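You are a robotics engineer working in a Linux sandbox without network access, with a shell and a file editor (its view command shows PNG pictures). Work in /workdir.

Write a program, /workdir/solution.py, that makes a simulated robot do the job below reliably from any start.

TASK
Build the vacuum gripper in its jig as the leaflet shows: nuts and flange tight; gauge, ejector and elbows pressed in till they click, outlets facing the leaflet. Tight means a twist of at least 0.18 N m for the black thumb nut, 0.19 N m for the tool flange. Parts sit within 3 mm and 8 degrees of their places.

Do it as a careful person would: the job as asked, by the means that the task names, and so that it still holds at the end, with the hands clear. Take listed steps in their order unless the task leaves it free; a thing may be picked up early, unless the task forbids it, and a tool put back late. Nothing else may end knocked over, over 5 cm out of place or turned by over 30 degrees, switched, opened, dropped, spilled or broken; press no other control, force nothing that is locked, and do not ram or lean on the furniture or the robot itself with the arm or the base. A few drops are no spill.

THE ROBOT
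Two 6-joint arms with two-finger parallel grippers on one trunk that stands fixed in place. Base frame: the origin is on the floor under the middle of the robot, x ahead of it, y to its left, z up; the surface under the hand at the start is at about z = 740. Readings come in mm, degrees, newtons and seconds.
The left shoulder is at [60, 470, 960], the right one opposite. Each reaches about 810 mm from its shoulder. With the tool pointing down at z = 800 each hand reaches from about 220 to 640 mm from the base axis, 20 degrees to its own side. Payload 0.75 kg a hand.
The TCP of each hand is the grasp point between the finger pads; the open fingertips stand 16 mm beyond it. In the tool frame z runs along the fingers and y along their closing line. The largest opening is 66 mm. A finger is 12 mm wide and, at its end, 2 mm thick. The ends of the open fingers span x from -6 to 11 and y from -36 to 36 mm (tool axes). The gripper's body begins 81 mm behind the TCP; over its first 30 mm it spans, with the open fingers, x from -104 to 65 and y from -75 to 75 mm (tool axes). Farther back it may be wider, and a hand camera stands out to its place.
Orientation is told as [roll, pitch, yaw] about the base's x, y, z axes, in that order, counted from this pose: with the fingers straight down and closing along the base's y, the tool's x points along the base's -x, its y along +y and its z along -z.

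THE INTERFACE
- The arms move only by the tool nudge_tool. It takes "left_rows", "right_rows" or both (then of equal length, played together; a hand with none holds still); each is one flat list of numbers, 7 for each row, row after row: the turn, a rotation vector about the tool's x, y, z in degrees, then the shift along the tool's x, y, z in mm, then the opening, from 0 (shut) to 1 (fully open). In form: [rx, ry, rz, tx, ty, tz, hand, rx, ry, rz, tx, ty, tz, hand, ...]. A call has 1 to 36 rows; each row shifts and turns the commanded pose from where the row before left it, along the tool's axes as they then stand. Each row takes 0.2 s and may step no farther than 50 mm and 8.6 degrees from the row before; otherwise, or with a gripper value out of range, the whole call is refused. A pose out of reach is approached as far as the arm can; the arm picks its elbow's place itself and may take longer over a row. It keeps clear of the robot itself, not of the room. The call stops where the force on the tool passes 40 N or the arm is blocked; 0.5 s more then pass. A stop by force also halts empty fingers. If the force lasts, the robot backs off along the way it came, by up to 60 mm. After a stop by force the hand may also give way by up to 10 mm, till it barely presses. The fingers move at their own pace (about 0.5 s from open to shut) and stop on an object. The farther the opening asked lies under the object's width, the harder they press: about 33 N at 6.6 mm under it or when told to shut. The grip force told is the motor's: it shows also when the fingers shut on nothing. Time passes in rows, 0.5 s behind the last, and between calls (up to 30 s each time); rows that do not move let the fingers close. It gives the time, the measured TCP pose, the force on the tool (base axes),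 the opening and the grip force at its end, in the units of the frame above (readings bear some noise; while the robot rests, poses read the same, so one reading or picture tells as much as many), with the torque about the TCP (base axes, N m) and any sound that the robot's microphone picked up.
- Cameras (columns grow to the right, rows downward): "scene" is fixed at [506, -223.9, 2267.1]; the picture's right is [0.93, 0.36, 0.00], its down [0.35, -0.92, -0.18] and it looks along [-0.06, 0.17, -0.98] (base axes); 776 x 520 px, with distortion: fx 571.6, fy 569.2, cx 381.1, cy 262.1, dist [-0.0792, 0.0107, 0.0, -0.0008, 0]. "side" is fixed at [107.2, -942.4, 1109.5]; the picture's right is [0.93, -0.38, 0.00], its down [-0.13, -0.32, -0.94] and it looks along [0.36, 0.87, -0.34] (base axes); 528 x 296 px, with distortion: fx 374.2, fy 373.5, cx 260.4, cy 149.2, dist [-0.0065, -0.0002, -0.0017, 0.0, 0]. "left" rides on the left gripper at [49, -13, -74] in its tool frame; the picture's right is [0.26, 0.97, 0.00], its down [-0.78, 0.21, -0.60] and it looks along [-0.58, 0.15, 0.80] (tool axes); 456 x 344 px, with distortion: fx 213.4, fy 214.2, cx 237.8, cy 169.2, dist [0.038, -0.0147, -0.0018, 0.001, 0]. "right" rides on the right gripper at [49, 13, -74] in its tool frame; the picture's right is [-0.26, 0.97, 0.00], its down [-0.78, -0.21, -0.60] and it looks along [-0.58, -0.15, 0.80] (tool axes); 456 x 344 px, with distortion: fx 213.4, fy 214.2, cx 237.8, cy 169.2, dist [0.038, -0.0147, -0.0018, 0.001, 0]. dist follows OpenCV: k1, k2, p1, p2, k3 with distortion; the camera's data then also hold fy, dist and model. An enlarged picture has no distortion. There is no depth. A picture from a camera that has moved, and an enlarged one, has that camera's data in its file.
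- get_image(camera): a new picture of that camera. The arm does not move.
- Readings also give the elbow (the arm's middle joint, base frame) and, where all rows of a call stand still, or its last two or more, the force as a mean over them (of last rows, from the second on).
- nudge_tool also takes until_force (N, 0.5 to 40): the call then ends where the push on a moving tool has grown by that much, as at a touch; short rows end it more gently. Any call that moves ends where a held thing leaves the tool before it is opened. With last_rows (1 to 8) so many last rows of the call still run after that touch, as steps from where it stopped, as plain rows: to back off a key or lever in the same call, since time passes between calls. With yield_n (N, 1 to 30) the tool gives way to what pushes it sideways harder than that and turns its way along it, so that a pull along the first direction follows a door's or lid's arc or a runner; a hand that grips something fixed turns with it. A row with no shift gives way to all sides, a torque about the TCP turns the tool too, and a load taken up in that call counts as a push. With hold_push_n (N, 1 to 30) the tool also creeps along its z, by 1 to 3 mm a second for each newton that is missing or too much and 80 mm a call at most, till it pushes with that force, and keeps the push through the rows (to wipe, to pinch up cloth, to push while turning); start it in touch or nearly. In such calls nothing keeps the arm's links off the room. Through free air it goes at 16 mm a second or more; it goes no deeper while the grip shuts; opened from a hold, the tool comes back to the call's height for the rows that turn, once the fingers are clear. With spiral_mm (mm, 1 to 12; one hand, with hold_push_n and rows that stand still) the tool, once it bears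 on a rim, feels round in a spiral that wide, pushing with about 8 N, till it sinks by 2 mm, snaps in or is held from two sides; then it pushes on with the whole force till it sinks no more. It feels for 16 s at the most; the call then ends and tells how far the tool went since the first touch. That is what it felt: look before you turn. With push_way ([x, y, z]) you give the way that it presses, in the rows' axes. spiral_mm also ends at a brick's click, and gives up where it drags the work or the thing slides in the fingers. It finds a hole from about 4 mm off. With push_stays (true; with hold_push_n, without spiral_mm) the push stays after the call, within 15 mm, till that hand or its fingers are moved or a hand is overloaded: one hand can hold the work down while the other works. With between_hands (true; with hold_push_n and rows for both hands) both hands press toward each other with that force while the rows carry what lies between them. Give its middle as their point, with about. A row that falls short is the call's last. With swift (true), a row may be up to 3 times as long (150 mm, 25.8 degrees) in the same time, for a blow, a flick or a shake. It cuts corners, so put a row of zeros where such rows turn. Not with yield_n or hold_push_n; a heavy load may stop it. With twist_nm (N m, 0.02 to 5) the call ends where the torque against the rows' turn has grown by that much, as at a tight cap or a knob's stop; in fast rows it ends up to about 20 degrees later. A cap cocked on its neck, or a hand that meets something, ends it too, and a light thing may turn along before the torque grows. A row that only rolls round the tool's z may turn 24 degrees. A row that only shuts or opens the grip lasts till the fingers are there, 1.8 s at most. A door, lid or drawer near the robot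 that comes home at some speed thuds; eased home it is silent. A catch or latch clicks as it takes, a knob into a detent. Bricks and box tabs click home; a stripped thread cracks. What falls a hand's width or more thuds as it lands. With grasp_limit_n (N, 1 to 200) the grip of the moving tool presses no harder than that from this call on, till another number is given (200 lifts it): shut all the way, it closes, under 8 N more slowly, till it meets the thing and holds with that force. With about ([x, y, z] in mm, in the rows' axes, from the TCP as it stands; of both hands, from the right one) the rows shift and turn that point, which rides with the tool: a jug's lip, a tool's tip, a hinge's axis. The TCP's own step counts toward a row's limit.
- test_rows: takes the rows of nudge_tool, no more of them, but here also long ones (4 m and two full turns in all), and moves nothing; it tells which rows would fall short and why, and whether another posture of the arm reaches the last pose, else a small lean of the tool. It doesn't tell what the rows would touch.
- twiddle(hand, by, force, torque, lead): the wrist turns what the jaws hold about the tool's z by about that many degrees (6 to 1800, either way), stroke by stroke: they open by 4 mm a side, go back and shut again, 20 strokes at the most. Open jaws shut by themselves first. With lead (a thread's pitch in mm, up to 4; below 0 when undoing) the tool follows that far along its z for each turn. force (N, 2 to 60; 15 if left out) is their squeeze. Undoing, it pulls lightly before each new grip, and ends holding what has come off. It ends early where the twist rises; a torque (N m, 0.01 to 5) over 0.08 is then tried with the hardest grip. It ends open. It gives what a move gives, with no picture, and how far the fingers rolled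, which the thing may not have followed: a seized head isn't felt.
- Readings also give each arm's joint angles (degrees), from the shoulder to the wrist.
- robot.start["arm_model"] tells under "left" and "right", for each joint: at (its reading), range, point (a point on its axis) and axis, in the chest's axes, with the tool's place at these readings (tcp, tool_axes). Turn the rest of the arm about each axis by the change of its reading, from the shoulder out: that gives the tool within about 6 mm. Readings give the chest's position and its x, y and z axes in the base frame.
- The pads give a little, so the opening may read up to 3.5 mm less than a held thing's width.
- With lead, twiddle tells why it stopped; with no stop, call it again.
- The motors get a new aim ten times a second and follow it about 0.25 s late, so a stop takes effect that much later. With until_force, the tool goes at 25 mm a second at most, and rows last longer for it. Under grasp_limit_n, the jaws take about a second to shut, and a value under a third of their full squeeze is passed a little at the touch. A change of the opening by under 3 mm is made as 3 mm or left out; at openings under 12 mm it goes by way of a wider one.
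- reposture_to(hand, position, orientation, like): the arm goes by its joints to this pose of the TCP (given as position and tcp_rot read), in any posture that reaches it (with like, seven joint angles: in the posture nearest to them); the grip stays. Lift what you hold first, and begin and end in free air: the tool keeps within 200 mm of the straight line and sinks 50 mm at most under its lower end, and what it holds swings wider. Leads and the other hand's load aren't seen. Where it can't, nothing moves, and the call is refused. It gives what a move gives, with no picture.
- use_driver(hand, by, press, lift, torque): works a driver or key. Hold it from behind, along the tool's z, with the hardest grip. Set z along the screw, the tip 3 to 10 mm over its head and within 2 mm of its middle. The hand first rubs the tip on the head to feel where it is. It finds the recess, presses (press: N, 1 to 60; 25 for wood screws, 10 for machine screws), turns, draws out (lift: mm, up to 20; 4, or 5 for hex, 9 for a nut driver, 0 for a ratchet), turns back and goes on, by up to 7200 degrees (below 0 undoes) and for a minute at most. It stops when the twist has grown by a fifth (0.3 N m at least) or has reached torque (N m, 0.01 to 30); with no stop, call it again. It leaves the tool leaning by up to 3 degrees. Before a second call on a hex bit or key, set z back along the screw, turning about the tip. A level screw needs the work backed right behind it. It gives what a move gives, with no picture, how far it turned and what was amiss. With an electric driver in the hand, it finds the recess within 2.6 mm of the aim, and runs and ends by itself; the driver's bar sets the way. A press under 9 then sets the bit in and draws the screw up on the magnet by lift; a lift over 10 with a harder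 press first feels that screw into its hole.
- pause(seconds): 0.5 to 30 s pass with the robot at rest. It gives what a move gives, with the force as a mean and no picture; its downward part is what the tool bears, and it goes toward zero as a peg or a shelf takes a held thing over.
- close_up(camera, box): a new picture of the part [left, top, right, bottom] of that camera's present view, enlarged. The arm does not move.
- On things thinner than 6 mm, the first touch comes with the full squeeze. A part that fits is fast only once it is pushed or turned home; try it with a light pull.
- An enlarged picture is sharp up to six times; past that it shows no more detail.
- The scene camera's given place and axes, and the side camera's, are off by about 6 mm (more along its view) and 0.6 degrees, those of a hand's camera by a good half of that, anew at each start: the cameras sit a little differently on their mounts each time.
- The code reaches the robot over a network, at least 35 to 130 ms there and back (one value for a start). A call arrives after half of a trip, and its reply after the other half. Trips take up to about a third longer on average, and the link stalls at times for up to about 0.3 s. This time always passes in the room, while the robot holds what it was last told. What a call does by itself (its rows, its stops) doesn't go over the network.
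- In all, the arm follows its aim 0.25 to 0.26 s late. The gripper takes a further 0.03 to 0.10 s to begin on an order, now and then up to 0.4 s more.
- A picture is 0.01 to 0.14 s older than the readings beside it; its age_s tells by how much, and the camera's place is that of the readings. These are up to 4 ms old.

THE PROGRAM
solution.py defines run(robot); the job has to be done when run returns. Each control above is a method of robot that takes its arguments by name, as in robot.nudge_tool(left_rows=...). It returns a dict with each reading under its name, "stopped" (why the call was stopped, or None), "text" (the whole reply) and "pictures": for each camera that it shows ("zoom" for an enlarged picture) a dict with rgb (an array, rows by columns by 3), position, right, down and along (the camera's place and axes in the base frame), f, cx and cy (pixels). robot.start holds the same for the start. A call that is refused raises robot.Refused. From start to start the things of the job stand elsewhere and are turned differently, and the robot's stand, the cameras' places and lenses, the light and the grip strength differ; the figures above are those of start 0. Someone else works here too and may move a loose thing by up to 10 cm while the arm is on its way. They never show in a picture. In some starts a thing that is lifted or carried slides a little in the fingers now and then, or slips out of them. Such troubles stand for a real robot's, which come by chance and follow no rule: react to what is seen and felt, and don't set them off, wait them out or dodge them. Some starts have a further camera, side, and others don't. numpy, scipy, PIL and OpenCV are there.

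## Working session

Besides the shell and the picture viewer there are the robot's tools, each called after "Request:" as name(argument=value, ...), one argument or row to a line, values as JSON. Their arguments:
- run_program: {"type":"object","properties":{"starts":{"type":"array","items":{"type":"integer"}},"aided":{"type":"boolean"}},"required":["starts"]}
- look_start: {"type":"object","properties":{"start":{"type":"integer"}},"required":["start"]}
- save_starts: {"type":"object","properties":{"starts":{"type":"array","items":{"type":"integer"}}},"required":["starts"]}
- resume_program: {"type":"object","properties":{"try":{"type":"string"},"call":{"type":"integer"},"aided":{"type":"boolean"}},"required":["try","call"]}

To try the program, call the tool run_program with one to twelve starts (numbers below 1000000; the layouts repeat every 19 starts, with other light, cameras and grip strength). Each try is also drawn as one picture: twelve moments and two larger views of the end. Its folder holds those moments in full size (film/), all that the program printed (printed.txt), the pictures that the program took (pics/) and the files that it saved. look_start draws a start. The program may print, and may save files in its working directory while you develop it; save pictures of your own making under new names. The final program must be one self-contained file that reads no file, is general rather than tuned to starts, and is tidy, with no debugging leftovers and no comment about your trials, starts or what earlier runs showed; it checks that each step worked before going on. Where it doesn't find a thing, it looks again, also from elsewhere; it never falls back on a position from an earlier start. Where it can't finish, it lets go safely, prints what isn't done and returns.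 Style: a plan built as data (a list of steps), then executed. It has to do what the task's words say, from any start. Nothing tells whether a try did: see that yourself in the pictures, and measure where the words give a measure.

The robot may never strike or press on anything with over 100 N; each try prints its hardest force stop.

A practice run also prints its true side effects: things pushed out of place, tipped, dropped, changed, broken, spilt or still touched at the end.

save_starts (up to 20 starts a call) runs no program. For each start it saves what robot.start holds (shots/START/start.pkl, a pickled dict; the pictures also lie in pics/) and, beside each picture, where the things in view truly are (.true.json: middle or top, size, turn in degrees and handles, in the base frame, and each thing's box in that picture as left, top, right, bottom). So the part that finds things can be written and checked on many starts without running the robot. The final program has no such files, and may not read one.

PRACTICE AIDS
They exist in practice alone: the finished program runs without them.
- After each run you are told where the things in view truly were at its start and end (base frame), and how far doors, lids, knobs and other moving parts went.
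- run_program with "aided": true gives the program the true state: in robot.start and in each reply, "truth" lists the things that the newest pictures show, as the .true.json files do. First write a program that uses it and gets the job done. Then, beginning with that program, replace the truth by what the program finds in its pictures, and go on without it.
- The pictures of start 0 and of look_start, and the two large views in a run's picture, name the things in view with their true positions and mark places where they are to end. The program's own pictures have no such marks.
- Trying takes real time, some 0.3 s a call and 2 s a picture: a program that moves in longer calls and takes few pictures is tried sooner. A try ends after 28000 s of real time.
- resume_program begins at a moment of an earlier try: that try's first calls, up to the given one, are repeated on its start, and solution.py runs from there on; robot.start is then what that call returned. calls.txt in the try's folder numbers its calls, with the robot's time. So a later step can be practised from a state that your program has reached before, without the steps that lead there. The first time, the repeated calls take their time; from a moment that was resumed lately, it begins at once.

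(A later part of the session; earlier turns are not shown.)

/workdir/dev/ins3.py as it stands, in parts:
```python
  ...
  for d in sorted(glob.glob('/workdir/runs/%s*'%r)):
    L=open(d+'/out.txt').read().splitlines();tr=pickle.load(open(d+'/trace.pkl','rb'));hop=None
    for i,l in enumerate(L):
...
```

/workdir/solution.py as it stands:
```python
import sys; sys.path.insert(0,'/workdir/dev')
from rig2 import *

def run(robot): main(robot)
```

```bash
cd /workdir; cat src/f_planner.py src/g_cell.py
```

```text
# ---------------------------------------------------------------------------- grasps and regrasps

@dataclass(eq=False)
class Grasp:
    """The hand's pose in a part's frame, the part's width between the fingers and a cost for a poor hold."""
    hand: np.ndarray
    width: float
    cost: float = 0.0

    def opening(self, spare):
        return min(self.width + spare, OPEN)


def fan(centre, way, width, depth, leans, cost=0.0, rolls=(0,), frame=np.eye(4)):
    """Grasps from above that lean about a closing line, level or rolled, and whose fingertips pass the centre by depth."""
    lines = frame @ shift(*centre) @ turn('z', way) @ turn('x', rolls)
    return [Grasp(line @ turn('y', lean) @ DOWN @ shift(*[0, 0, depth] - TIP), width, cost) for line in lines for lean in leans]


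def both_ways(centre, way, *rest):
    return fan(centre, way, *rest) + fan(centre, way + 180, *rest)


def from_the_sides(x, z, way, width, depth, cost, rolls=(0,)):
    """Grasps of a fitting that lies on either side."""
    return [grasp for side in (-1, 1)
            for grasp in both_ways((x, side * z, 0), way, width, depth, LEANS[:9], cost, rolls, turn('x', side * 90))]


def across_the_bar(y, cost):
    """Grasps across the bar: square on, or askew to reach farther or keep off a neighbour."""
    leans = LEANS[:7] + (-40, 40)
    return both_ways((0, y, 10), 90, 40, 3, leans, cost) + both_ways((0, y, 12.5), 90, 42, 3, leans, cost + 0.7, (-12, 12))


LEANS = (0, -12, 12, -22, 22, -33, 33, -45, 45, -56, 56)
SIDEWAYS = [side * lean for lean in (32, 40, 48, 56, 70, 80, 90, 100, 112, 124, 135) for side in (-1, 1)]
UPENDING = (-135, -124, -90, -70, 70, 90, 124, 135)
GRASPS = {
    'plunger': [grasp for way in range(0, 90, 15) for grasp in fan((0, 0, 72), way, 10, 3, LEANS)],
    'spring': fan((0, 0, 18), 0, 20.6, 3, LEANS + UPENDING[2:6]),
    'nut': fan((-2, 0, 8.5), 0, 27.5, 2, LEANS[:1]) + fan((0, 0, 9), 0, 27.5, 2, LEANS[1:]) + fan((0, 0, 7), 0, 27.5, 1, UPENDING),
    'flange': fan((-2, 0, 45), 0, 50, 3, LEANS[:1]) + fan((0, 0, 46), 0, 50, 3, LEANS[1:]) + fan((0, 0, 26), 0, 26, 3, UPENDING),
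    'gauge': fan((0, 0, 36), 0, 40, 3, LEANS + UPENDING),
    'ejector': (both_ways((0, 0, 28), 0, 20, 4, LEANS + UPENDING) + both_ways((11, 0, 28), 90, 58, 3, SIDEWAYS, 0.3)
                + from_the_sides(-13, 26, 0, 28, 3, 0.3) + from_the_sides(13, 26, 0, 28, 3, 0.3)
                + from_the_sides(29, 28, 0, 14, 3, 0.8, (0, -15, 15))),
    'elbow': (both_ways((0, 0, 27), 0, 18, 3, LEANS) + both_ways((8.5, 0, 29), 90, 35, 2, SIDEWAYS, 0.3)
              + from_the_sides(17, 29, 0, 15, 3, 0.6, (0, -15, 15)) + from_the_sides(0, 15, 90, 18, 2.5, 0.5, (0, -20, 20))
              + from_the_sides(0, 19, 0, 38, 2, 1.0)),
    'bar': across_the_bar(0, 0.0) + across_the_bar(-18, 1.0) + across_the_bar(18, 1.0),
}


def feasible(kind, grasps):
    """The grasps in which the open gripper is clear of the part itself."""
    part = Thing(kind, SHAPES[kind], np.eye(4))
    return [grasp for grasp in grasps if clearance(*Arm.balls([grasp.hand], grasp.opening(7)), [part]) > 1]


GRASPS = {kind: feasible(kind, grasps) for kind, grasps in GRASPS.items()}
END_GRASPS = feasible('bar', [grasp for y in (-160, -112, -67, 67, 112, 160) for grasp in across_the_bar(y, 0.0)])
HOVER, HOP_COST = 55.0, 2.5


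@dataclass
class Hop:
    """One carry: an arm takes the part, as it is at start, by a grasp and sets it down at end."""
    arm: Arm
    grasp: Grasp
    start: np.ndarray
    end: np.ndarray
    last: bool


def on_the_bar(T):
    return T[..., 2, 3] > 60


def approach(hand, rise):
    """Poses of the hand on its way down, in along its fingers and up."""
    ways = (0, 0), (0, 12), (0, 30), (0, HOVER), (30, HOVER), (65, HOVER), (15, 0), (45, 0), (rise, 0)
    return np.array([shift(z=up) @ hand @ shift(z=-back) for up, back in ways])


class Stations:
    """The cost of holding a part at each of some places, for each of its like turns, each grasp and each arm.

    Collisions are only looked for where a route would use a hold.
    """

    def __init__(self, kind, places, arms, things, rise=45.0, costs=0.0, grasps=None):
        self.grasps, self.things, self.rise, self.arms = grasps or GRASPS[kind], things, rise, arms
        self.poses = np.array(places)[:, None] @ turn('z', np.arange(FOLDS[kind]) * 360 / FOLDS[kind])
        hands = self.poses[:, :, None] @ np.array([grasp.hand for grasp in self.grasps])
        self.costs = np.full(hands.shape[:3] + (len(arms),), np.inf)
        self.checked = np.zeros(hands.shape[:3], bool)
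        slopes = hands[..., 2, :3]
        usable = (slopes[..., 2] < -0.54) & (abs(slopes[..., 1]) < 0.45) & (slopes @ TIP + hands[..., 2, 3] > 3)
        lean = np.degrees(np.arccos(np.clip(-slopes[..., 2], -1, 1)))
        gaze = np.degrees(np.arccos(np.clip(slopes @ [0.5, 0.0, -0.86], -1, 1)))
        basic = 0.5 * (lean / 45) ** 2 + 6 * slopes[..., 1] ** 2 + (np.maximum(gaze - 55, 0) / 25) ** 2
        basic += np.reshape(costs, (-1, 1, 1)) + [grasp.cost for grasp in self.grasps]
        hands = hands[usable]
        for index, arm in enumerate(arms):
            strains = [strain(arm.joints_for(T)) for T in (hands, hands @ shift(z=-HOVER), shift(z=rise) @ hands)]
            tried = sum((norm(hands[:, :3, 3] - T[:3, 3]) < 40) & ((hands * T)[:, :3, :3].sum((1, 2)) > 2.85) for T in arm.mishaps)
            self.costs[..., index][usable] = basic[usable] + np.max(strains, 0) + tried
        self.least = self.costs.min(1)

    def confirm(self, place, grasp, side):
        """Tells whether the cheapest hold of this sort keeps its cost; gives the part's pose for it as well."""
        like = self.costs[place, :, grasp, side].argmin()
        entry, T = (place, like, grasp), self.poses[place, like]
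        if self.checked[entry]:
            return True, T
        hands, opening = approach(T @ self.grasps[grasp].hand, self.rise), self.grasps[grasp].opening(7)
        centres, radii = Arm.balls(hands, opening)
        gap = min(clearance(centres, radii, self.things, 14.0), 3 * (centres[:, 2] - radii).min())
        gaps = np.array([min(gap, 4 + arm.body_room(arm.joints_for(hands), opening)) for arm in self.arms])
        extra = np.where(gaps < 1.5, np.inf, 3 * (1 - gaps / 14) ** 3)
        self.checked[entry], self.costs[entry] = True, self.costs[entry] + extra
        self.least[place] = self.costs[place].min(0)
        return extra[side] == 0, T


def cheapest_route(start, goal, relays, aside):
    """The cheapest list of (stations, place, grasp, arm), two for each carry, with its cost."""
    holding = start.least[0]
    trail = [(holding, None)]
    for hop in range(5 if relays else 0):
        arriving = (relays.least + holding).reshape(len(relays.least), -1)
        arriving[on_the_bar(relays.poses[:, 0]) & aside & (hop == 0)] = np.inf
        leaving = relays.least + arriving.min(1)[:, None, None] + HOP_COST
        holding = leaving.min(0)
        trail.append((holding, (leaving.argmin(0), arriving.argmin(1))))
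    totals = np.array([goal.least + holding for holding, _ in trail])
    totals[:int(aside)] = np.inf
    hops, place, *hold = np.unravel_index(totals.argmin(), totals.shape)
    route = [(goal, place, *hold)]
    for _, (places, holds) in trail[hops:0:-1]:
        place = places[tuple(hold)]
        route.append((relays, place, *hold))
        hold = np.unravel_index(holds[place], holding.shape)
        route.append((relays, place, *hold))
    return [(start, 0, *hold)] + route[::-1], totals.min()


def find_route(start, goal, relays=None, aside=False):
    """The cheapest route that is free of collisions, as a list of hops, with its cost. If aside, it first goes to the bench."""
    while True:
        route, cost = cheapest_route(start, goal, relays, aside)
        if cost == np.inf:
            return [], cost
        results = [stations.confirm(*hold) for stations, *hold in route]
        if all(kept for kept, _ in results):
            return [Hop(start.arms[route[k][3]], start.grasps[route[k][2]], results[k][1], results[k + 1][1], k + 2 == len(route))
                    for k in range(0, len(route), 2)], cost


def cheapest_place(stations, side):
    """The best pose on the bench, if any, for a part that an arm holds in the stations' only grasp."""
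    while stations:
        costs = np.where(on_the_bar(stations.poses[:, 0]), np.inf, stations.least[:, 0, side])
        if costs.min() == np.inf:
            break
        kept, T = stations.confirm(costs.argmin(), 0, side)
        if kept:
            return T
    return None

# ---------------------------------------------------------------------------- the plan

@dataclass(frozen=True)
class Step:
    """What to do with which kind of part, and where along the jig."""
    action: str
    kind: str = ''
    y: float = 0.0

    def __str__(self):
        return f'{self.action} the {self.kind} at {self.y:+.0f} mm' if self.kind else self.action.replace('_', ' ')


@dataclass(frozen=True)
class Seat:
    """The height of a part's place, how far over that the part enters it and sits loosely, and how far it is let fall."""
    height: float
    entry: float
    loose: float = 0.0
    fall: float = 0.0


SEATS = {'plunger': Seat(8, 27), 'spring': Seat(36, 69, 0, 15), 'bar': Seat(68, 37), 'nut': Seat(88, 17, 9),
         'flange': Seat(76, 12, 5), 'gauge': Seat(76, 12, 1), 'ejector': Seat(76, 12, 1), 'elbow': Seat(76, 12, 1)}
PITCH = {'nut': 1.5, 'flange': 1.25}
INNER_FIRST = (-45, 45, -135, 135)
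PLAN = [
    Step('look_round'), Step('make_room'),
    *(Step('place', 'plunger', y) for y in INNER_FIRST),
    *(Step('place', 'spring', y) for y in INNER_FIRST),
    Step('place', 'bar'),
    *(Step(action, 'nut', y) for y in INNER_FIRST for action in ('place', 'tighten')),
    Step('place', 'flange'), Step('tighten', 'flange'),
    *(Step(action, kind, y) for kind, y in (('gauge', 90), ('ejector', -90), ('elbow', 177), ('elbow', -177))
      for action in ('place', 'press')),
    Step('stand_back'),
]
PLACINGS = [step for step in PLAN if step.action == 'place']


# ---------------------------------------------------------------------------- knowing the bench

def coincide(kind, A, B, height=4.5):
    """Whether two poses of a part are the same, as far as the cameras can tell."""
    off = to_twist(inverse(A) @ B)
    return norm(off[:2]) < 4 and abs(off[2]) < height and norm(np.r_[off[3:5], wrap(off[5], 360 / FOLDS[kind])]) < 9


class Cell:
    """The two arms and what is known about the things on the bench."""

    def __init__(self, robot):
        self.robot = robot
        self.arms = [Arm(robot, 'left'), Arm(robot, 'right')]
        self.jig, self.bench, self.near_edge = None, None, AREA[0][0]
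        self.things, self.placed = [], {}

    def besides(self, *things):
        return [thing for thing in self.things if thing not in things]

    def loose(self, *kinds):
        return [thing for thing in self.besides(*self.placed.values()) if thing.kind in (kinds or COUNTS)]

    def goal(self, step):
        return self.jig.T @ shift(0, step.y, SEATS[step.kind].height)

    def foreseen(self, steps):
        """The parts of these steps, in their places."""
        return [self.placed.get(step) or Thing(step.kind, SHAPES[step.kind], self.goal(step)) for step in steps]

    def use(self, arm):
        """Gets this arm ready and the others out of the way."""
        for other in self.arms:
            if other is not arm:
                other.park()
        if arm:
            arm.wake()

    def in_the_work(self, part):
        """Whether a part stands in a nest, on a rod or in a port."""
        x, y, z = carry(inverse(self.jig.T), part.T[:3, 3])
        over_place = any(step.kind == part.kind and np.hypot(x, y - step.y) < 8 for step in PLACINGS)
        return on_the_bar(part.T) or (over_place and z > 6 and tilt(part.T) < 15)

    def survey(self):
        """Maps the bench with the scene camera."""
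        self.use(None)
        view = scan(self.robot)
        survey = Survey(view)
        self.jig = self.jig or find_large(view, 'jig', (-3, 0, 3), [])[0]
        kept = [*self.placed.values(), *filter(self.in_the_work, self.loose())]
        for thing in (self.jig, *kept):
            survey.accept(thing, 7)
        holder = find_large(view, 'holder', range(-12, 13, 4), survey.things)[0]
        survey.accept(holder, 7)
        wanted = {kind: count - sum(part.kind == kind for part in kept) for kind, count in COUNTS.items()}
        if wanted.pop('bar'):
            survey.accept(find_bar(view, survey.things)[0], 7)
        survey.accept(survey.find_leaflet(), 15)
        self.things, self.bench = survey.things, survey.bench
        self.near_edge = AREA[0][1] - 2 * GRAIN * (np.flatnonzero(self.bench.any(1))[-1] + 3)
        for part in survey.find_parts(wanted):
            self.bed(part, view)

    def bed(self, part, view):
        """Corrects the pose of a part that lies on the jig or the holder, wholly or in part."""
        plates = [thing for thing in self.things if thing.kind in ('jig', 'holder')]
        for _ in range(2 if gap_between(part, plates, 1.0) < -0.5 else 0):
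            part.T = bedded(part, plates)
            part.T = track([view], part, self.besides(part), (2, 2, 0.01, 2, 2, 5)).T

    def search(self, kind):
        """Looks for a part that the scene camera misses with the hand cameras, from several places."""
        for arm, swing in itertools.product(self.arms, (-60, -35, -10, 20)):
            self.use(arm)
            arm.travel(arm.tucked(swing * arm.sign), self.things, OPEN)
            whole = arm.look(self.scenery(arm), [(x, y, 0) for x in AREA[0] for y in AREA[1]])
            view = stitch([blanked(whole, [fingers(arm.hand, arm.width)])])
            survey = Survey(view, self.bench)
            for thing in self.things:
                survey.accept(thing, 9)
            for part in survey.find_parts({kind: 1}):
                self.things.append(part)
                self.bed(part, view)
                return [part]
        raise Trouble(f'no {kind} was found')

    def calibrate(self, arm):
        self.use(arm)
        views = []
        for q in arm.viewpoints(self.jig, self.things, 10):
            arm.travel(q, self.things, OPEN)
            views.append(arm.look(self.scenery(arm)))
            arm.sight(views[-1], self.jig, self.besides(self.jig))
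        arm.sight_fingers(views)

    def scenery(self, arm, *without):
        held = [arm.load.at(arm.hand @ arm.load.T)] if arm.load else []
        return [*self.besides(*without), *held, fingers(arm.hand, arm.width)]

    def measure(self, arm, part, search):
        """Measures a part at rest with the hand camera. It may be propped up on something."""
        margins = np.array([-search, search])[:, None, None] * [1, 1, 0]
        view, others = arm.look(self.scenery(arm), carry(part.T, part.shape.corners) + margins), self.scenery(arm, part)
        yaw, tip = 0.01 if is_round(part) else 8, 0.4 if tilt(part.T) < 3 else 3
        fit = track([view], part, others, (search / 2, search / 2, 0.7, tip, tip, yaw), search=search)
        if fit.share < 0.75:
            propped = track([view], part.at(fit.T), others, (5, 5, 4, 10, 10, yaw), reach=4)
            fit = propped if propped.share > fit.share + 0.12 else fit
        if fit.share < 0.45:
            self.things.remove(part)
            raise Trouble(f'the {part.kind} is not where it was')
        part.T = fit.T

    def inspect(self, arm, grasp):
        """Measures the part in the fingers."""
        if abs(arm.width + 1.4 - grasp.width) > 4.5:
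            raise Trouble(f'the {arm.load.kind} is not held as planned')
        part = arm.load.at(arm.hand @ arm.load.T)
        view = arm.look(self.scenery(arm), carry(part.T, part.shape.corners))
        others, frame = [*self.things, fingers(arm.hand, arm.width)], arm.hand @ shift(*TIP)
        usual = 1.2, 0.5, 1.0, 3.0 if part.kind == 'bar' else 1.0, 1.5, 1.0
        fit = track([view], part, others, usual, frame)
        if fit.share < 0.75:
            slid = track([view], part, others, (5, 0.7, 5, 3, 10, 3), frame, search=10, reach=4)
            slid = track([view], part.at(slid.T), others, usual, frame)
            fit = slid if slid.share > fit.share + 0.1 else fit
        if fit.share < 0.35:
            raise Trouble(f'the {part.kind} has moved in the fingers')
        arm.load.T = inverse(arm.hand) @ fit.T

    def locate(self, arm, goal):
        """A place in the jig or on the bar as this arm sees it from here, which takes out what its calibration left."""
        placed = list(self.placed.values())
        hosts = placed[8:] if len(placed) > 8 else [self.jig, *placed[:4]]
        work = Thing('work', Shape(*(solid.moved(thing.T) for thing in hosts for solid in thing.shape.solids)), np.eye(4))
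        view = arm.look(self.scenery(arm))
        fit = track([view], work, self.scenery(arm, *hosts), (2.5, 2.5, 1.5, 0.5, 0.5, 0.5), shift(*goal[:3, 3]), reach=4)
        if fit.count > 40 and fit.share < 0.3:
            raise Trouble('the work does not stand in the jig')
        return fit.T @ goal if fit.share > 0.45 else goal

    def examine(self, arm, part, heights=(0,)):
        """The pose of a part that is thought to be in the work, maybe by these heights higher; None if it is not there."""
        goal = self.locate(arm, part.T)
        guesses = [part.at(shift(z=height) @ goal) for height in heights]
        view = arm.look(self.scenery(arm), np.vstack([carry(guess.T, part.shape.corners) for guess in guesses]))
        others, spread = self.scenery(arm, part), (1, 1, 3, 1.5, 1.5, 0.01 if is_round(part) else 5)
        fits = [track([view], guess, others, spread, guess.T, reach=3) for guess in guesses]
        fit = max(fits, key=lambda fit: fit.share * (1.15 if fit is fits[0] else 1))
        return part.T @ inverse(goal) @ fit.T if fit.share > 0.45 else None

    def confirm(self, arm, part):
        """Looks whether a part sits where it is thought to; gives how far it is over that."""
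        seen = self.examine(arm, part)
        if seen is None or not coincide(part.kind, part.T, seen, 6.0):
            raise Trouble(f'the {part.kind} does not sit in its place')
        return seen[2, 3] - part.T[2, 3]
```

```bash
cd /workdir; cat src/h_routes.py src/j_run.py
```

```text
# ---------------------------------------------------------------------------- finding ways for the parts

class Router(Cell):
    """Plans how each part gets to its place."""

    def bench_at(self, step, part):
        """The things, besides the part, that will stand on the bench when its step comes."""
        index = PLACINGS.index(step)
        gone = {earlier.kind for earlier in PLACINGS[:index]} - {step.kind}
        return [thing for thing in self.besides(part, *self.placed.values()) if thing.kind not in gone] + self.foreseen(PLACINGS[:index])

    def lanes(self):
        """The bar, as long as it is loose, slid along its length to either side."""
        return [bar.at(bar.T @ shift(y=y)) for bar in self.loose('bar') for y in (-380, 380)]

    def relays(self, part, step, things, grasps=None):
        """The places where a part can be set down for a new grip."""
        kind, shape = part.kind, part.shape
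        usual = RESTS[kind][:2 if kind in ('ejector', 'elbow') else 1]
        upended = all(abs(part.T[2, :3] @ rest[2, :3] - 1) > 0.15 for rest in usual)
        rests = [(rest, 1.0 if kind in ('flange', 'gauge') else 0.0) for rest in usual]
        rests += [(RESTS[kind][1], 2.0)] if upended and kind in ('nut', 'flange', 'gauge') else []
        if grasps:
            hanging = pose(part.T[:3, :3])
            rests.append((shift(z=-carry(hanging, shape.corners)[:, 2].min()) @ hanging, 4.0))
        obstacles = things + self.foreseen(other for other in PLACINGS if other not in self.placed)
        obstacles += [] if kind == 'bar' else self.lanes()
        reach = np.array([20.0 if kind == 'bar' else norm(carry(usual[0], shape.corners)[:, :2]).max()])
        spots = [np.array([x, y, 0.0]) for x in range(230, 620, 32) for y in range(-450, 451, 45) if x > self.near_edge + 55]
        gaps = [clearance(spot[None] + 6 * UP, reach, obstacles, 70.0) for spot in spots]
        places = [(shift(*spot) @ turn('z', yaw) @ rest, cost + (1 - gap / 70) ** 2 + norm(spot - self.jig.T[:3, 3]) / 2000)
                  for spot, gap in zip(spots, gaps) if gap > 14 for rest, cost in rests
                  for yaw in range(0, 360 // FOLDS[kind] if rest[2, 2] > 0.9 else 360, 30)]
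        if kind == 'bar':
            places = [(T, cost) for T, cost in places
                      if gap_between(part.at(T), things, 16) > 15 and carry(T, shape.corners)[:, 0].min() > self.near_edge]
        if kind in ('ejector', 'elbow'):
            ports = [self.goal(later) @ shift(z=SEATS[kind].loose) @ turn('z', yaw)
                     for later in PLACINGS[PLACINGS.index(step):] for yaw in range(0, 360, 20)]
            places += [(T, 1.0) for T in ports if gap_between(part.at(T), [thing for thing in things if thing.kind != 'bar'], 7) > 6]
        return Stations(kind, [T for T, _ in places], self.arms, things, 45.0, [cost for _, cost in places], grasps) if places else None

    def route(self, parts, step, around=None, aside=False):
        """The cheapest way for one of these parts to the step's place: its cost, the part and the hops."""
        seat, starts, options = SEATS[step.kind], [], []
        for part in parts:
            start = Stations(part.kind, [part.T], self.arms, self.besides(part) if around is None else around)
            goal = Stations(part.kind, [shift(z=seat.loose + seat.fall) @ self.goal(step)], self.arms, self.bench_at(step, part),
                            seat.entry + 25 - seat.loose - seat.fall)
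            starts.append((part, start, goal))
            hops, cost = find_route(start, goal, aside=aside)
            options.append((cost, part, hops))
        if min(cost for cost, _, _ in options) > HOP_COST + 0.3:
            for part, start, goal in starts:
                relays = self.relays(part, step, list({*self.besides(part), *self.bench_at(step, part)}))
                hops, cost = find_route(start, goal, relays, aside)
                options.append((cost, part, hops))
        return min(options, key=lambda option: option[0])

    def hold_for(self, part):
        """The best way to take hold of a part where it is."""
        holds = Stations(part.kind, [part.T], self.arms, self.besides(part))
        hops = find_route(holds, holds)[0]
        if not hops:
            raise Trouble(f'no hand can get at the {part.kind}')
        return hops[0]

    def slide(self, bar, step):
        """The cheapest way for the bar that begins with pulls along its length: its cost and these pulls."""
        others, ends = self.besides(bar), []
        for way in (-50, 50):
            along = (bar.at(bar.T @ shift(y=way * k)) for k in range(1, 9))
            ends += itertools.takewhile(lambda end: gap_between(end, others, 10) > 4 and abs(end.T[1, 3]) < 500, along)
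        if not ends:
            return np.inf, []
        onward = [self.route([end], step, others)[0] + norm(end.middle - bar.middle) / 400 for end in ends]
        start, relays, goal = (Stations('bar', [end.T for end in places], self.arms, others, 20.0, costs, END_GRASPS)
                               for places, costs in (([bar], 0.0), (ends, 0.0), (ends, onward)))
        hops, cost = find_route(start, goal, relays)
        return cost + HOP_COST, hops

# ---------------------------------------------------------------------------- the job

TRIES = 5


def perform(builder, step):
    """Carries out a step; after trouble it frees the hands, looks again and tries anew. Tells whether it got done."""
    for attempt in range(TRIES):
        try:
            if attempt:
                builder.recover()
            getattr(builder, step.action)(step)
            return True
        except (Trouble, builder.robot.Refused) as trouble:
            print(f'{step}: {trouble}')
    return False


def work(builder, steps):
    for index, step in enumerate(steps):
        if not perform(builder, step):
            print('Not done:', '; '.join(str(step) for step in steps[index:] if step.kind))
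            perform(builder, Step('stand_back'))
            return
    print('The vacuum gripper is built.')


def run(robot):
    work(Builder(robot), PLAN)
```

```bash
cd /workdir; cat src/i_builder.py
```

```text
# ---------------------------------------------------------------------------- handling the parts

PROBES = 24
SPOTS = np.array(list(itertools.product(np.arange(-4, 4.1, 0.4), repeat=2)))


def likeliest_spot(catches, closing):
    """How far a hole most likely is from where it was seen, after a part has caught at these offsets from there.

    The hole is hardly where the part caught, but near to where it caught lower than elsewhere. The part finds
    the hole from farther off across the fingers' closing line, about which it can swing, than along that line.
    """
    odds = (1 + norm(SPOTS) ** 2 / 16) ** -3
    for catch in catches:
        off = carry(turn('z', -heading(closing)), np.c_[SPOTS - catch[:2], np.zeros(len(SPOTS))])
        odds *= 1 - 0.75 * np.exp(-norm(off / (1.1, 2.2, 1)) ** 2)
        if catch[2] < max(other[2] for other in catches) - 0.6:
            odds *= 0.1 + np.exp(-(norm(off) / 2.4) ** 4)
    return SPOTS[odds.argmax()]


class Builder(Router):
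    """Carries out the steps of the plan."""

    def __init__(self, robot):
        super().__init__(robot)
        self.attempt = self.awaited = None

    def opening_for(self, hands, grasp, part):
        """The widest opening for a grasp that keeps the fingers clear of everything else."""
        gaps = {spare: clearance(*Arm.balls(hands, grasp.opening(spare)), self.besides(part), 8.0) for spare in (14, 10, 7)}
        return grasp.opening(max(gaps, key=lambda spare: min(gaps[spare], spare / 2)))

    def reach_for(self, part, hop, search):
        """Measures a part from over it and shuts the fingers on it."""
        arm, grasp, part.T = hop.arm, hop.grasp, hop.start
        goal = part.T @ grasp.hand
        self.use(arm)
        self.attempt = arm, goal
        opening = self.opening_for(approach(goal, 45), grasp, part)
        arm.travel(arm.joints_for(goal @ shift(z=-HOVER)), self.things, opening)
        self.measure(arm, part, search)
        goal = part.T @ grasp.hand
        depth = carry(part.T, part.shape.corners)[:, 2].max() - carry(goal, TIP)[2]
        over = shift(z=np.clip(depth + 4, 8, 22)) @ goal
        arm.move(arm.straight(over))
        arm.settle(over, across=1.0, along=3)
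        arm.lower(goal, TIP, 3.0)
        arm.settle(goal, across=1.3, along=2.0, angle=2.0, tries=3)
        if norm(arm.miss(goal, TIP)[:3]) > 5:
            raise Trouble(f'the fingers did not get round the {part.kind}')
        arm.grip(0)
        held = inverse(arm.hand) @ part.T
        arm.load = part.at(shift(y=-(held @ grasp.hand)[1, 3]) @ held)
        self.things.remove(part)

    def let_go(self, arm, grasp, T):
        """Opens the fingers and backs off from the held part, which is left at T."""
        part, arm.load = arm.load.at(T), None
        self.things.append(part)
        arm.relax()
        arm.grip(self.opening_for(approach(arm.hand, 15), grasp, part))
        arm.move(arm.straight(arm.hand @ shift(z=-HOVER)))
        return part

    def bring(self, arm, grasp, goal, height):
        """Carries the held part to that height over its goal and measures it again in the fingers."""
        self.attempt = arm, goal @ inverse(arm.load.T)
        arm.travel(arm.joints_for(shift(z=height + 14) @ goal @ inverse(arm.load.T)), self.things)
        self.inspect(arm, grasp)
        over = shift(z=height) @ goal @ inverse(arm.load.T)
        arm.move(arm.straight(over))
        arm.settle(over, arm.load.T[:3, 3], across=1.2, along=3)

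    def set_down(self, arm, grasp, place):
        arm.lower(shift(z=-5) @ place @ inverse(arm.load.T), arm.load.T[:3, 3], 2.0, 5.0)
        self.let_go(arm, grasp, place)

    def insert(self, arm, grasp, place):
        """Lowers the held part till it sits loosely in its place. Where it catches, it eases off and tries round about."""
        kind, seat = arm.load.kind, SEATS[arm.load.kind]
        self.awaited = arm.load.at(shift(z=-seat.fall) @ place)
        left = min(seat.entry - seat.loose - seat.fall, (arm.hand @ arm.load.T - place)[2, 3])
        beyond, seen, catches = 0.0 if seat.fall else 3.0, self.locate(arm, place), []
        for each in self.arms:
            each.clicked = False
        for _ in range(PROBES):
            spot = likeliest_spot(catches, arm.hand[:, 1])
            hand, point = shift(*spot) @ seen @ inverse(arm.load.T), arm.load.T[:3, 3]
            arm.settle(shift(z=left + 4) @ hand, point, across=0.7, along=2.5)
            if arm.lower(shift(z=-beyond) @ hand, point, 1.5 if seat.entry < 20 else 2.5) < beyond + 3:
                self.awaited = self.let_go(arm, grasp, self.awaited.T)
                self.confirm(arm, self.awaited)
                self.awaited = None
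                return
            catch = (arm.hand @ arm.load.T - seen)[:3, 3]
            catch[:2] = (catch[:2] + spot) / 2
            catches = [other for other in catches if abs(other[2] - catch[2]) < 5] + [catch]
            left = max(other[2] for other in catches)
            arm.relax()
            arm.move(arm.straight(shift(z=5) @ arm.hand, 6))
            self.inspect(arm, grasp)
        arm.move(arm.straight(shift(z=seat.entry - left) @ arm.hand, 6))
        raise Trouble(f'the {kind} does not go in')

    def transfer(self, part, hop):
        """Takes a part one hop further. One that has already entered its place is only led further in."""
        arm, seat = hop.arm, SEATS[part.kind]
        self.reach_for(part, hop, 16)
        inserting = hop.last or on_the_bar(hop.end)
        if not (inserting and coincide(part.kind, hop.end, hop.start, seat.entry)):
            arm.move(arm.straight(shift(z=40) @ arm.hand))
            self.inspect(arm, hop.grasp)
            self.bring(arm, hop.grasp, hop.end, seat.entry - seat.loose - seat.fall + 9 if inserting else 10)
        (self.insert if inserting else self.set_down)(arm, hop.grasp, hop.end)

    def pull(self, bar, hop):
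        """Slides the bar along the bench by one end."""
        arm = hop.arm
        self.reach_for(bar, hop, 16)
        way = hop.end @ inverse(hop.start)
        arm.move(arm.straight(shift(z=4) @ arm.hand))
        arm.move(arm.straight(way @ arm.hand))
        self.set_down(arm, hop.grasp, way @ bar.T)

    def move_aside(self, part):
        """Takes a part to a free place from which it gets to its own; tells whether that could be done."""
        step = [step for step in PLACINGS if step.kind == part.kind][-1]
        hops = self.route([part], step, aside=True)[2]
        if hops:
            self.transfer(part, hops[0])
        return bool(hops)

    def put_away(self, arm):
        """Sets the held part down on a free place of the bench, by touch."""
        step = [step for step in PLACINGS if step.kind == arm.load.kind][-1]
        held = Grasp(inverse(arm.load.T), arm.width + 1.4)
        arm.move(arm.straight(shift(z=30) @ arm.hand))
        place = cheapest_place(self.relays(arm.load.at(arm.hand @ arm.load.T), step, self.things, [held]), self.arms.index(arm))
        if place is None:
            place = shift(z=-arm.hand[2, 3]) @ arm.hand @ arm.load.T
        else:
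            arm.travel(arm.joints_for(shift(z=30) @ place @ held.hand), self.things)
        self.set_down(arm, held, place)

    def free_hands(self):
        for arm in self.arms:
            if arm.opening == 0:
                arm.relax()
                if arm.load and arm.width > 3:
                    self.put_away(arm)
                else:
                    arm.load = None
                    arm.grip(min(arm.width + 12, OPEN))

    def look_for(self, part):
        """Looks from close by whether a part has got into the work after all; if so, it is kept as it is seen."""
        self.things = self.besides(part)
        hop = self.hold_for(part)
        self.use(hop.arm)
        hop.arm.travel(hop.arm.joints_for(hop.start @ hop.grasp.hand @ shift(z=-HOVER)), self.things, OPEN)
        seen = self.examine(hop.arm, part, np.arange(0, SEATS[part.kind].entry, 6))
        if seen is not None:
            self.things.append(part.at(seen))

    def recover(self):
        """Frees the hands and finds out anew where things are."""
        attempt, awaited, self.attempt, self.awaited = self.attempt, self.awaited, None, None
        if attempt:
            attempt[0].mishaps.append(attempt[1])
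        self.free_hands()
        if awaited:
            self.look_for(awaited)
        self.survey()

    # ------------------------------------------------------------------------ the actions of the plan

    def look_round(self, _):
        self.survey()
        for arm in self.arms:
            self.calibrate(arm)

    def stand_back(self, _):
        self.free_hands()
        self.use(None)

    def make_room(self, _):
        """Moves away the parts that lie on the jig or would be hard to take once the work stands in it."""
        for part in self.loose():
            step = [step for step in PLACINGS if step.kind == part.kind][-1]
            gap = gap_between(part, [self.jig], 90.0)
            if part.kind in ('plunger', 'bar') or gap >= 90:
                continue
            if gap < 2 or self.route([part], step, self.bench_at(step, part))[0] > self.route([part], step, aside=True)[0] + 0.5:
                self.move_aside(part)

    def place(self, step):
        home, moved = shift(z=SEATS[step.kind].loose) @ self.goal(step), []
        for _ in range(10):
            parts = self.loose(step.kind)
            for part in parts:
                if coincide(step.kind, home, part.T):
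                    part.T, self.placed[step] = home, part
                    return
            parts = parts or self.search(step.kind)
            cost, part, hops = self.route(parts, step)
            sliding, pulls = self.slide(part, step) if step.kind == 'bar' and cost > HOP_COST else (np.inf, [])
            if sliding < cost:
                self.pull(part, pulls[0])
            elif not hops:
                wanted = parts + (self.lanes() if step.kind == 'bar' else [])
                neighbours = [other for other in self.loose() if other not in parts + moved and gap_between(other, wanted, 60.0) < 60]
                neighbours.sort(key=lambda other: gap_between(other, wanted, 60.0))
                if not any(self.move_aside(other) for other in neighbours if other.kind != 'bar'):
                    raise Trouble(f'no hand can take the {step.kind} to its place')
                moved.append(self.things[-1])
            else:
                self.transfer(part, hops[0])
        raise Trouble(f'the {step.kind} was handed on too often')

    def press(self, step):
        key = Step('place', step.kind, step.y)
        part, goal = self.placed[key], self.goal(step)
        hop = self.hold_for(part)
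        arm, grasp = hop.arm, hop.grasp
        self.reach_for(part, hop, 5)
        try:
            self.inspect(arm, grasp)
            held, point = arm.hand @ arm.load.T, arm.load.T[:3, 3]
            facing = pose((hop.start if is_round(part) else goal)[:3, :3], held[:3, 3])
            arm.settle(facing @ inverse(arm.load.T), point, across=1.5, along=3, angle=1.5, tries=3)
            arm.press(point)
        finally:
            self.placed[key] = self.let_go(arm, grasp, goal)
        if not any(each.clicked for each in self.arms):
            raise Trouble(f'the {step.kind} did not click')
        self.confirm(arm, self.placed[key])

    def stroke(self, arm, grasp, part, most_strain):
        """The yaws, from first to last, of the longest clockwise stroke that an arm can give a part in a grasp."""
        yaws = np.arange(-360, 361, 5.0)
        hands = shift(*part.T[:3, 3]) @ turn('z', yaws) @ grasp.hand
        postures = arm.joints_for(shift(z=8) @ hands)
        good = np.maximum(strain(postures), strain(arm.joints_for(shift(z=-10) @ hands))) < most_strain
        things = [thing for thing in self.things if norm(thing.T[:2, 3] - part.T[:2, 3]) > 10 and thing.kind != 'bar']
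        for k in np.flatnonzero(good):
            good[k] = arm.room(hands[k:k + 1], grasp.opening(12), things, limit=5.0) > 2
        best, first = (0, 0), 0
        for k in range(len(yaws)):
            if not good[k]:
                first = k + 1
            elif k and abs(postures[k] - postures[k - 1]).max() > 25:
                first = k
            best = max(best, (k - first, first))
        return yaws[best[1] + best[0]], yaws[best[1]]

    def tighten(self, step):
        part, options = self.placed[Step('place', step.kind, step.y)], []
        for arm, grasp, most_strain in itertools.product(self.arms, GRASPS[step.kind], (0.45, 1.0)):
            lean = 180 - tilt(grasp.hand)
            first, last = self.stroke(arm, grasp, part, most_strain) if lean < 46 else (0, 0)
            for yaw in sorted(np.arange(last, first, 10), key=lambda yaw: abs(yaw - (first + last) / 2)):
                hover = shift(*part.T[:3, 3]) @ turn('z', yaw) @ grasp.hand @ shift(z=-HOVER)
                if strain(arm.joints_for(hover)) < 2 and first - last >= 30:
                    merit = min(first - last, 200) - 2 * lean + 40 * (lean < 1) - 250 * most_strain
                    options.append((merit, arm, grasp, hover, (first, last)))
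                    break
        if not options:
            raise Trouble(f'no hand can turn the {step.kind}')
        _, arm, grasp, hover, yaws = max(options, key=lambda option: option[0])
        self.use(arm)
        arm.travel(arm.joints_for(hover), self.things, grasp.opening(12))
        seat = self.locate(arm, self.goal(step))
        screwing = Screwing(arm, grasp, seat, part.T[2, 3] - self.goal(step)[2, 3], PITCH[step.kind])
        try:
            screwing.run(*yaws)
        finally:
            part.T = shift(z=screwing.rise) @ self.goal(step)
        arm.travel(arm.joints_for(hover), self.things)
        part.T = self.goal(step)
        if min(screwing.rise, self.confirm(arm, part)) > 2.5:
            raise Trouble(f'the {step.kind} is not home')


class Screwing:
    """Turns a part, which stands rise over its seat, home and tight, stroke by stroke."""

    def __init__(self, arm, grasp, seat, rise, pitch):
        self.arm, self.grasp, self.seat, self.pitch = arm, grasp, seat, pitch
        self.centre = carry(inverse(grasp.hand), [0, 0, carry(grasp.hand, TIP)[2]])
        self.upright = grasp.hand[2, 2] < -0.999
        self.pace = 7.5 if self.upright else 5.0
        self.yaw, self.to_go = 0.0, 360 * rise / pitch
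        self.free_twists, self.firm_steps = [0.12], 0

    @property
    def rise(self):
        return max(self.to_go, 0) * self.pitch / 360

    def hand_at(self, yaw, lift=0.0):
        return shift(*self.seat[:3, 3] + (self.rise + lift) * UP) @ turn('z', yaw) @ self.grasp.hand

    def read_yaw(self, near):
        self.yaw = near + wrap(heading((self.arm.hand @ inverse(self.grasp.hand))[:, 0]) - near)

    def twist(self):
        axis = self.arm.hand[:3, 2]
        return axis @ self.arm.moment / axis[2]

    def gain(self):
        """How far the twist is over that of free running, which is mostly the wrist's own friction."""
        return self.twist() - max(np.median(self.free_twists), 0.11)

    def swing(self, end, pace, lift=0.0, **options):
        """Turns the hand about the part's axis: by its last joint alone if it is upright. Tells whether it was stopped."""
        arm, start = self.arm, self.yaw
        shares = np.linspace(0, 1, int(abs(end - start) / pace) + 2)[1:]
        if self.upright:
            path = [arm.q + [0, 0, 0, 0, 0, (start - end) * share] for share in shares]
        else:
            path = arm.joints_for(np.array([self.hand_at(start + (end - start) * k, lift * min(4 * k, 1)) for k in shares]))
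        stopped = arm.follow(list(path), **options)
        self.read_yaw((start + end) / 2)
        self.to_go -= (start - self.yaw) * (arm.opening == 0)
        return stopped

    def check_grip(self):
        if abs(self.arm.width + 1.4 - self.grasp.width) > 4.5:
            raise Trouble('the fingers do not hold what they are to turn')

    def take_hold(self, yaw):
        self.swing(yaw, self.pace, lift=5.0)
        self.arm.excess = np.zeros(6)
        self.arm.lower(self.hand_at(yaw, 0.5), self.centre, 3.0)
        self.arm.settle(self.hand_at(yaw), self.centre, across=1.0, along=1.7, angle=2.0, tries=10)
        self.arm.grip(0)
        self.check_grip()
        self.read_yaw(yaw)

    def turn_on(self, last):
        """Turns the held part on to the last yaw, slowly where it is about to seat; tells whether it got tight."""
        for _ in range(10):
            if self.yaw < last + 6:
                break
            pace = self.pace if self.to_go > 80 else 2.5
            angle = min(self.yaw - last, 30 * pace, self.to_go - 60 if self.to_go > 80 else np.inf)
            stopped = self.swing(self.yaw - angle, pace, twist_nm=0.12)
            self.check_grip()
            if not stopped and self.gain() < 0.1:
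                self.free_twists.append(self.twist())
            elif self.draw_tight():
                return True
        return False

    def draw_tight(self):
        """Turns on by small steps; tells whether the twist got well over what is asked, or kept somewhat over it."""
        for _ in range(8):
            self.swing(self.yaw - 3, self.pace)
            self.firm_steps += self.gain() > 0.22
            if self.gain() > 0.29 or self.firm_steps > 12:
                return True
        return False

    def run(self, first, last):
        arm = self.arm
        self.read_yaw((first + last) / 2)
        arm.move(arm.straight(self.hand_at(self.yaw, 12)))
        arm.settle(self.hand_at(self.yaw, 9), self.centre, across=1.5, along=3)
        for _ in range(int((self.to_go + 900) / (first - last)) + 2):
            self.take_hold(first)
            tight = self.turn_on(last)
            arm.grip(self.grasp.opening(12))
            if tight:
                return arm.move(arm.straight(arm.hand @ shift(z=-30)))
        raise Trouble('it does not get tight')
```

```bash
cd /workdir; for r in runs/03[1-7]_start*; do f=$r/out.txt; [ -f $f ] || continue; grep -H -E "^(place|tighten|press|make|look|stand)[a-z _]*( the [a-z]+ at [-+0-9]+ mm)?: " $f $r/printed.txt | sed 's#runs/##; s#/out.txt##; s#/printed.txt##' | sort -u; done | cut -c1-150 | head -70; awk '{print length}' src/*.py | sort -n | awk '{a[NR]=$1} END{for(t=110;t<=140;t+=5){c=0;for(i=1;i<=NR;i++) if(a[i]>t)c++; print t,c}}'
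```

```text
031_start100:place the bar at +0 mm: no hand can take the bar to its place
031_start103:place the bar at +0 mm: no hand can take the bar to its place
031_start103:place the bar at +0 mm: the gauge is not where it was
031_start106:place the bar at +0 mm: the bar was handed on too often
031_start108:make room: the elbow is not held as planned
031_start108:place the bar at +0 mm: no hand can take the bar to its place
031_start95:place the nut at +135 mm: the fingers did not get round the nut
031_start97:place the ejector at -90 mm: the ejector is not held as planned
031_start97:place the gauge at +90 mm: the hand met something
036_start115:place the spring at -45 mm: the spring is not where it was
036_start117:tighten the nut at -45 mm: the fingers missed what they were to turn
036_start118:tighten the nut at -45 mm: the fingers missed what they were to turn
036_start120:place the bar at +0 mm: the hand met something
036_start120:place the elbow at -177 mm: the elbow is not held as planned
036_start121:place the bar at +0 mm: the hand met something
036_start124:place the bar at +0 mm: the hand met something
036_start124:place the spring at +135 mm: the spring is not held as planned
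036_start129:place the elbow at -177 mm: the elbow is not where it was
036_start129:tighten the nut at -45 mm: the fingers missed what they were to turn
037_start133:place the spring at +135 mm: the spring is not held as planned
037_start135:place the nut at -135 mm: the nut is not held as planned
037_start139:place the bar at +0 mm: the hand met something
037_start139:place the flange at +0 mm: no flange was found
037_start139:place the flange at +0 mm: the flange has moved in the fingers
037_start139:place the flange at +0 mm: the flange is not held as planned
037_start139:place the flange at +0 mm: the flange is not where it was
037_start141:make room: the elbow is not held as planned
037_start142:place the spring at +45 mm: the spring is not held as planned
037_start148:place the bar at +0 mm: the bar has moved in the fingers
110 111
115 75
120 46
125 18
130 7
135 2
140 0
```

```bash
cd /workdir; cat dev/rig2.py; cat dev/stub.sh; cat dev/tq.py; ls runs/037_start139 | head -30
```

```text
import os
os.environ['OMP_NUM_THREADS']=os.environ['OPENBLAS_NUM_THREADS']='1'
"""dev harness: logs, overlays, checkpoints."""
import dv, traceback, os, functools
from dv import *
LOG=open('out.txt','w');SHEET=[];RB=[None];VERB=set()
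def log(*a): print(*a,file=LOG,flush=True)
class Proxy:
    def __init__(s,robot): s._r=robot;s.start=robot.start;s.Refused=robot.Refused;s.calls=0;s.t=0;s.tr=[];RB[0]=s
    def __getattr__(s,n):
        f=getattr(s._r,n)
        def g(**k):
            r=f(**k);s.calls+=1;s.t=r.get('t',s.t);s.last=r
            extra=[l for l in r['text'].splitlines() if not l.startswith(('t:','left_','right_','chest','left joints','right joints','stops so far'))] if n not in('get_image','close_up') else []
            if extra: log('    [%d %s]'%(s.calls,n),' | '.join(extra)[:200])
            return r
        return g
def pic(im,txt):
    os.makedirs('ov',exist_ok=True);cv2.imwrite('ov/%d.jpg'%len(SHEET),label(im,'%d %s'%(len(SHEET),txt))[...,::-1]);SHEET.append(0)
_track=dv.track;REC=[True];LAST=[]
def rtrack(views,thing,others,*a,**k):
    f=_track(views,thing,others,*a,**k)
    if REC[0]:
        t=thing.at(f.T);c=a[1][:3,3] if thing.kind=='work' else thing.middle;d=to_twist(shift(*-c)@f.T@inverse(thing.T)@shift(*c))
        log('    #%d %s %s %.2f n%d'%(len(SHEET),sys._getframe(1).f_code.co_name,thing.kind,f.share,f.count),d.round(1))
        pic(show(views[0],[t],others),'%s %.2f'%(thing.kind,f.share))
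        if 'views' in VERB or f.share<.55: pickle.dump((views[0].rgb,{k:v for k,v in views[0].__dict__.items() if k not in('rgb','tones')},(thing.kind,thing.T),[(o.kind,o.T) for o in others],a,k),open('ov/%d.pkl'%(len(SHEET)-1),'wb'))
    return f
dv.track=rtrack
def wrap_(cls,name,before=None,after=None,quiet=False):
    f=getattr(cls,name)
    @functools.wraps(f)
    def g(s,*a,**k):
        if before: before(s,*a,**k)
        old=REC[0];REC[0]=old and not quiet
        try: r=f(s,*a,**k)
        finally: REC[0]=old
        if after: after(s,r,*a,**k)
        return r
    setattr(cls,name,g)
wrap_(Cell,'search',after=lambda s,r,k:log('  search',k,r[0].middle,tilt(r[0].T)),quiet=True)
_st=dv.stitch
def rst(tiles):
    v=_st(tiles)
    if len(tiles)==1: pickle.dump((cv2.imencode('.jpg',v.rgb,[1,97])[1],v.eye),open('hscan%d.pkl'%RB[0].calls,'wb'))
    return v
dv.stitch=rst
def lean(h): return round(180-tilt(h))
def fm(a): return 'F%s M%s w%.1f'%(np.array(a.force),np.array(a.moment),a.width)
def surveyed(s,r): log('  survey c%d'%RB[0].calls,' '.join('%s(%d,%d%s)'%(t.kind[:3],*t.middle[:2],'/%d'%tilt(t.T) if tilt(t.T)>3 else '') for t in s.besides(*s.placed.values())))
wrap_(Cell,'survey',after=surveyed,quiet=True)
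_scan=dv.scan
def rscan(robot):
    v=_scan(robot);pickle.dump((cv2.imencode('.jpg',v.rgb,[1,97])[1],v.eye),open('scan%d.pkl'%RB[0].calls,'wb'));return v
dv.scan=rscan
wrap_(Cell,'calibrate',after=lambda s,r,a:log('  cal',a.side,len(a.sightings),a.errors.round(1),'res %.1f'%abs(a.residuals).max()),quiet=True)
wrap_(Builder,'transfer',before=lambda s,p,h:log('  hop c%d %s %s g%d lean %d/%d from %s to %s yaw %d'%(RB[0].calls,p.kind,h.arm.side,GRASPS[p.kind].index(h.grasp),lean(h.start@h.grasp.hand),lean(h.end@h.grasp.hand),h.start[:3,3].round(),h.end[:3,3].round(),heading(h.end[:,0]))))
wrap_(Builder,'pull',before=lambda s,p,h:log('  pull',h.arm.side,lean(h.start@h.grasp.hand),h.start[:3,3].round(),h.end[:3,3].round()))
wrap_(Cell,'inspect',after=lambda s,r,a,g:log('    held',to_twist(g.hand@a.load.T).round(1),'w%.1f'%a.width))
def lowered(a,r,goal,pt,*x):
    if sys._getframe(2).f_code.co_name!='take_hold' or 'screw' in VERB: log('    lower c%d n%d %s left %.1f'%(RB[0].calls,RB[0].calls-a.c0,sys._getframe(2).f_code.co_name,r),a.miss(goal,pt).round(1),fm(a))
wrap_(Arm,'lower',before=lambda a,*x:setattr(a,'c0',RB[0].calls),after=lowered)
def sent(a,r,cmds,**k):
    RB[0].tr.append((RB[0].calls,a.side,sys._getframe(2).f_code.co_name,sys._getframe(3).f_code.co_name,np.array(cmds[-1])-cmds[0],a.q,a.hand,a.hand@a.load.T if a.load else None,np.r_[a.force,a.moment],a.width))
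wrap_(Arm,'send',after=sent)
wrap_(Arm,'press',before=lambda a,*x:setattr(a,'c0',RB[0].calls),after=lambda a,r,*x:log('    press c%d n%d'%(RB[0].calls,RB[0].calls-a.c0),a.clicked,'Fz',[round(t[8][2]) for t in RB[0].tr if t[0]>a.c0]))
def preswing(s,*a,**k): s.y0=s.yaw
def swung(s,r,end,pace,lift=0,**k):
    if k: s.__dict__.setdefault('lg',[]).append('%d%s:%.2f'%(s.y0-s.yaw,'s' if r else '',s.twist()))
    elif not lift: s.__dict__.setdefault('lg',[]).append('%.2f'%s.twist())
wrap_(Screwing,'swing',before=preswing,after=swung)
_srun=Screwing.run
def srun(s,first,last):
    try: return _srun(s,first,last)
    finally: log('    screw',s.arm.side,lean(s.grasp.hand),first-last,'togo %d free %.2f'%(s.to_go,np.median(s.free_twists)),' '.join(s.__dict__.get('lg',[])[-14:]))
Screwing.run=srun
def save(b,name):
    rb=b.robot;b.robot=None
    for a in b.arms: a.robot=None
    pickle.dump((b,rb.calls),open(name+'.pkl','wb'));b.robot=rb
    for a in b.arms: a.robot=rb
PRE={};_perform=dv.perform;STOP=[None];T0=time.time()
class Halt(Exception): pass
def rperform(b,step):
    i=PLAN.index(step);pickle.dump(RB[0].tr,open('trace.pkl','wb'));save(b,'ck%d'%i)
    if i==STOP[0]: raise Halt
    if i in PRE: PRE[i](b)
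    log('STEP %d %s  call %d t %.0f real %.0f cpu %.0f'%(i,step,RB[0].calls,RB[0].t,time.time()-T0,time.process_time()));return _perform(b,step)
dv.perform=rperform
def rprint(*a):
    e=sys.exc_info()[2];where=[f.name for f in traceback.extract_tb(e) if 'src' in f.filename][-3:] if e else ''
    print(*a);log('!!!',*a,where,'call',RB[0].calls)
dv.print=rprint
def main(robot,resume=None,stop=None,fix=None):
    robot=Proxy(robot);STOP[0]=stop
    try:
        if resume:
            b,robot.calls=pickle.load(open('/workdir/runs/%s/ck%d.pkl'%resume,'rb'));b.robot=robot
            for a in b.arms: a.robot=robot
            robot.start=pickle.load(open('/workdir/runs/%s/start.pkl'%resume[0],'rb'))
        else: b=Builder(robot)
        pickle.dump(robot.start,open('start.pkl','wb'))
        if fix: fix(b)
        work(b,PLAN[resume[1] if resume else 0:])
    except Halt: pass
    except Exception: log(traceback.format_exc());print('EXC')
    pickle.dump(robot.tr,open('trace.pkl','wb'));log('END call %d t %.0f real %.0f'%(robot.calls,robot.t,time.time()-T0))
#!/bin/bash
# usage: stub.sh 'args of main'
cat > /workdir/solution.py <<F
import sys; sys.path.insert(0,'/workdir/dev')
from rig2 import *
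$2
def run(robot): main(robot$1)
F
import sys,glob,pickle,numpy as np
np.set_printoptions(precision=1,suppress=True,linewidth=220)
d=glob.glob('/workdir/runs/%s*'%sys.argv[1])[0];tr=pickle.load(open(d+'/trace.pkl','rb'))
for a in sys.argv[2:]:
    lo,hi=map(int,a.split('-'));print('--',a)
    for t in tr:
        if lo<=t[0]<=hi:
            T=t[6];tip=T[:3,:3]@[3.1,0,16]+T[:3,3]
            print(t[0],t[2][:4],t[3][:6],T[:3,3],'q',t[5],'F',t[8][:3],'Mz %.2f'%t[8][5],'w',t[9])
calls.txt
ck0.pkl
ck1.pkl
ck10.pkl
ck11.pkl
ck12.pkl
ck13.pkl
ck14.pkl
ck15.pkl
ck16.pkl
ck17.pkl
ck18.pkl
ck19.pkl
ck2.pkl
ck20.pkl
ck21.pkl
ck22.pkl
ck23.pkl
ck24.pkl
ck25.pkl
ck26.pkl
ck27.pkl
ck28.pkl
ck29.pkl
ck3.pkl
ck4.pkl
ck5.pkl
ck6.pkl
ck7.pkl
ck8.pkl
```

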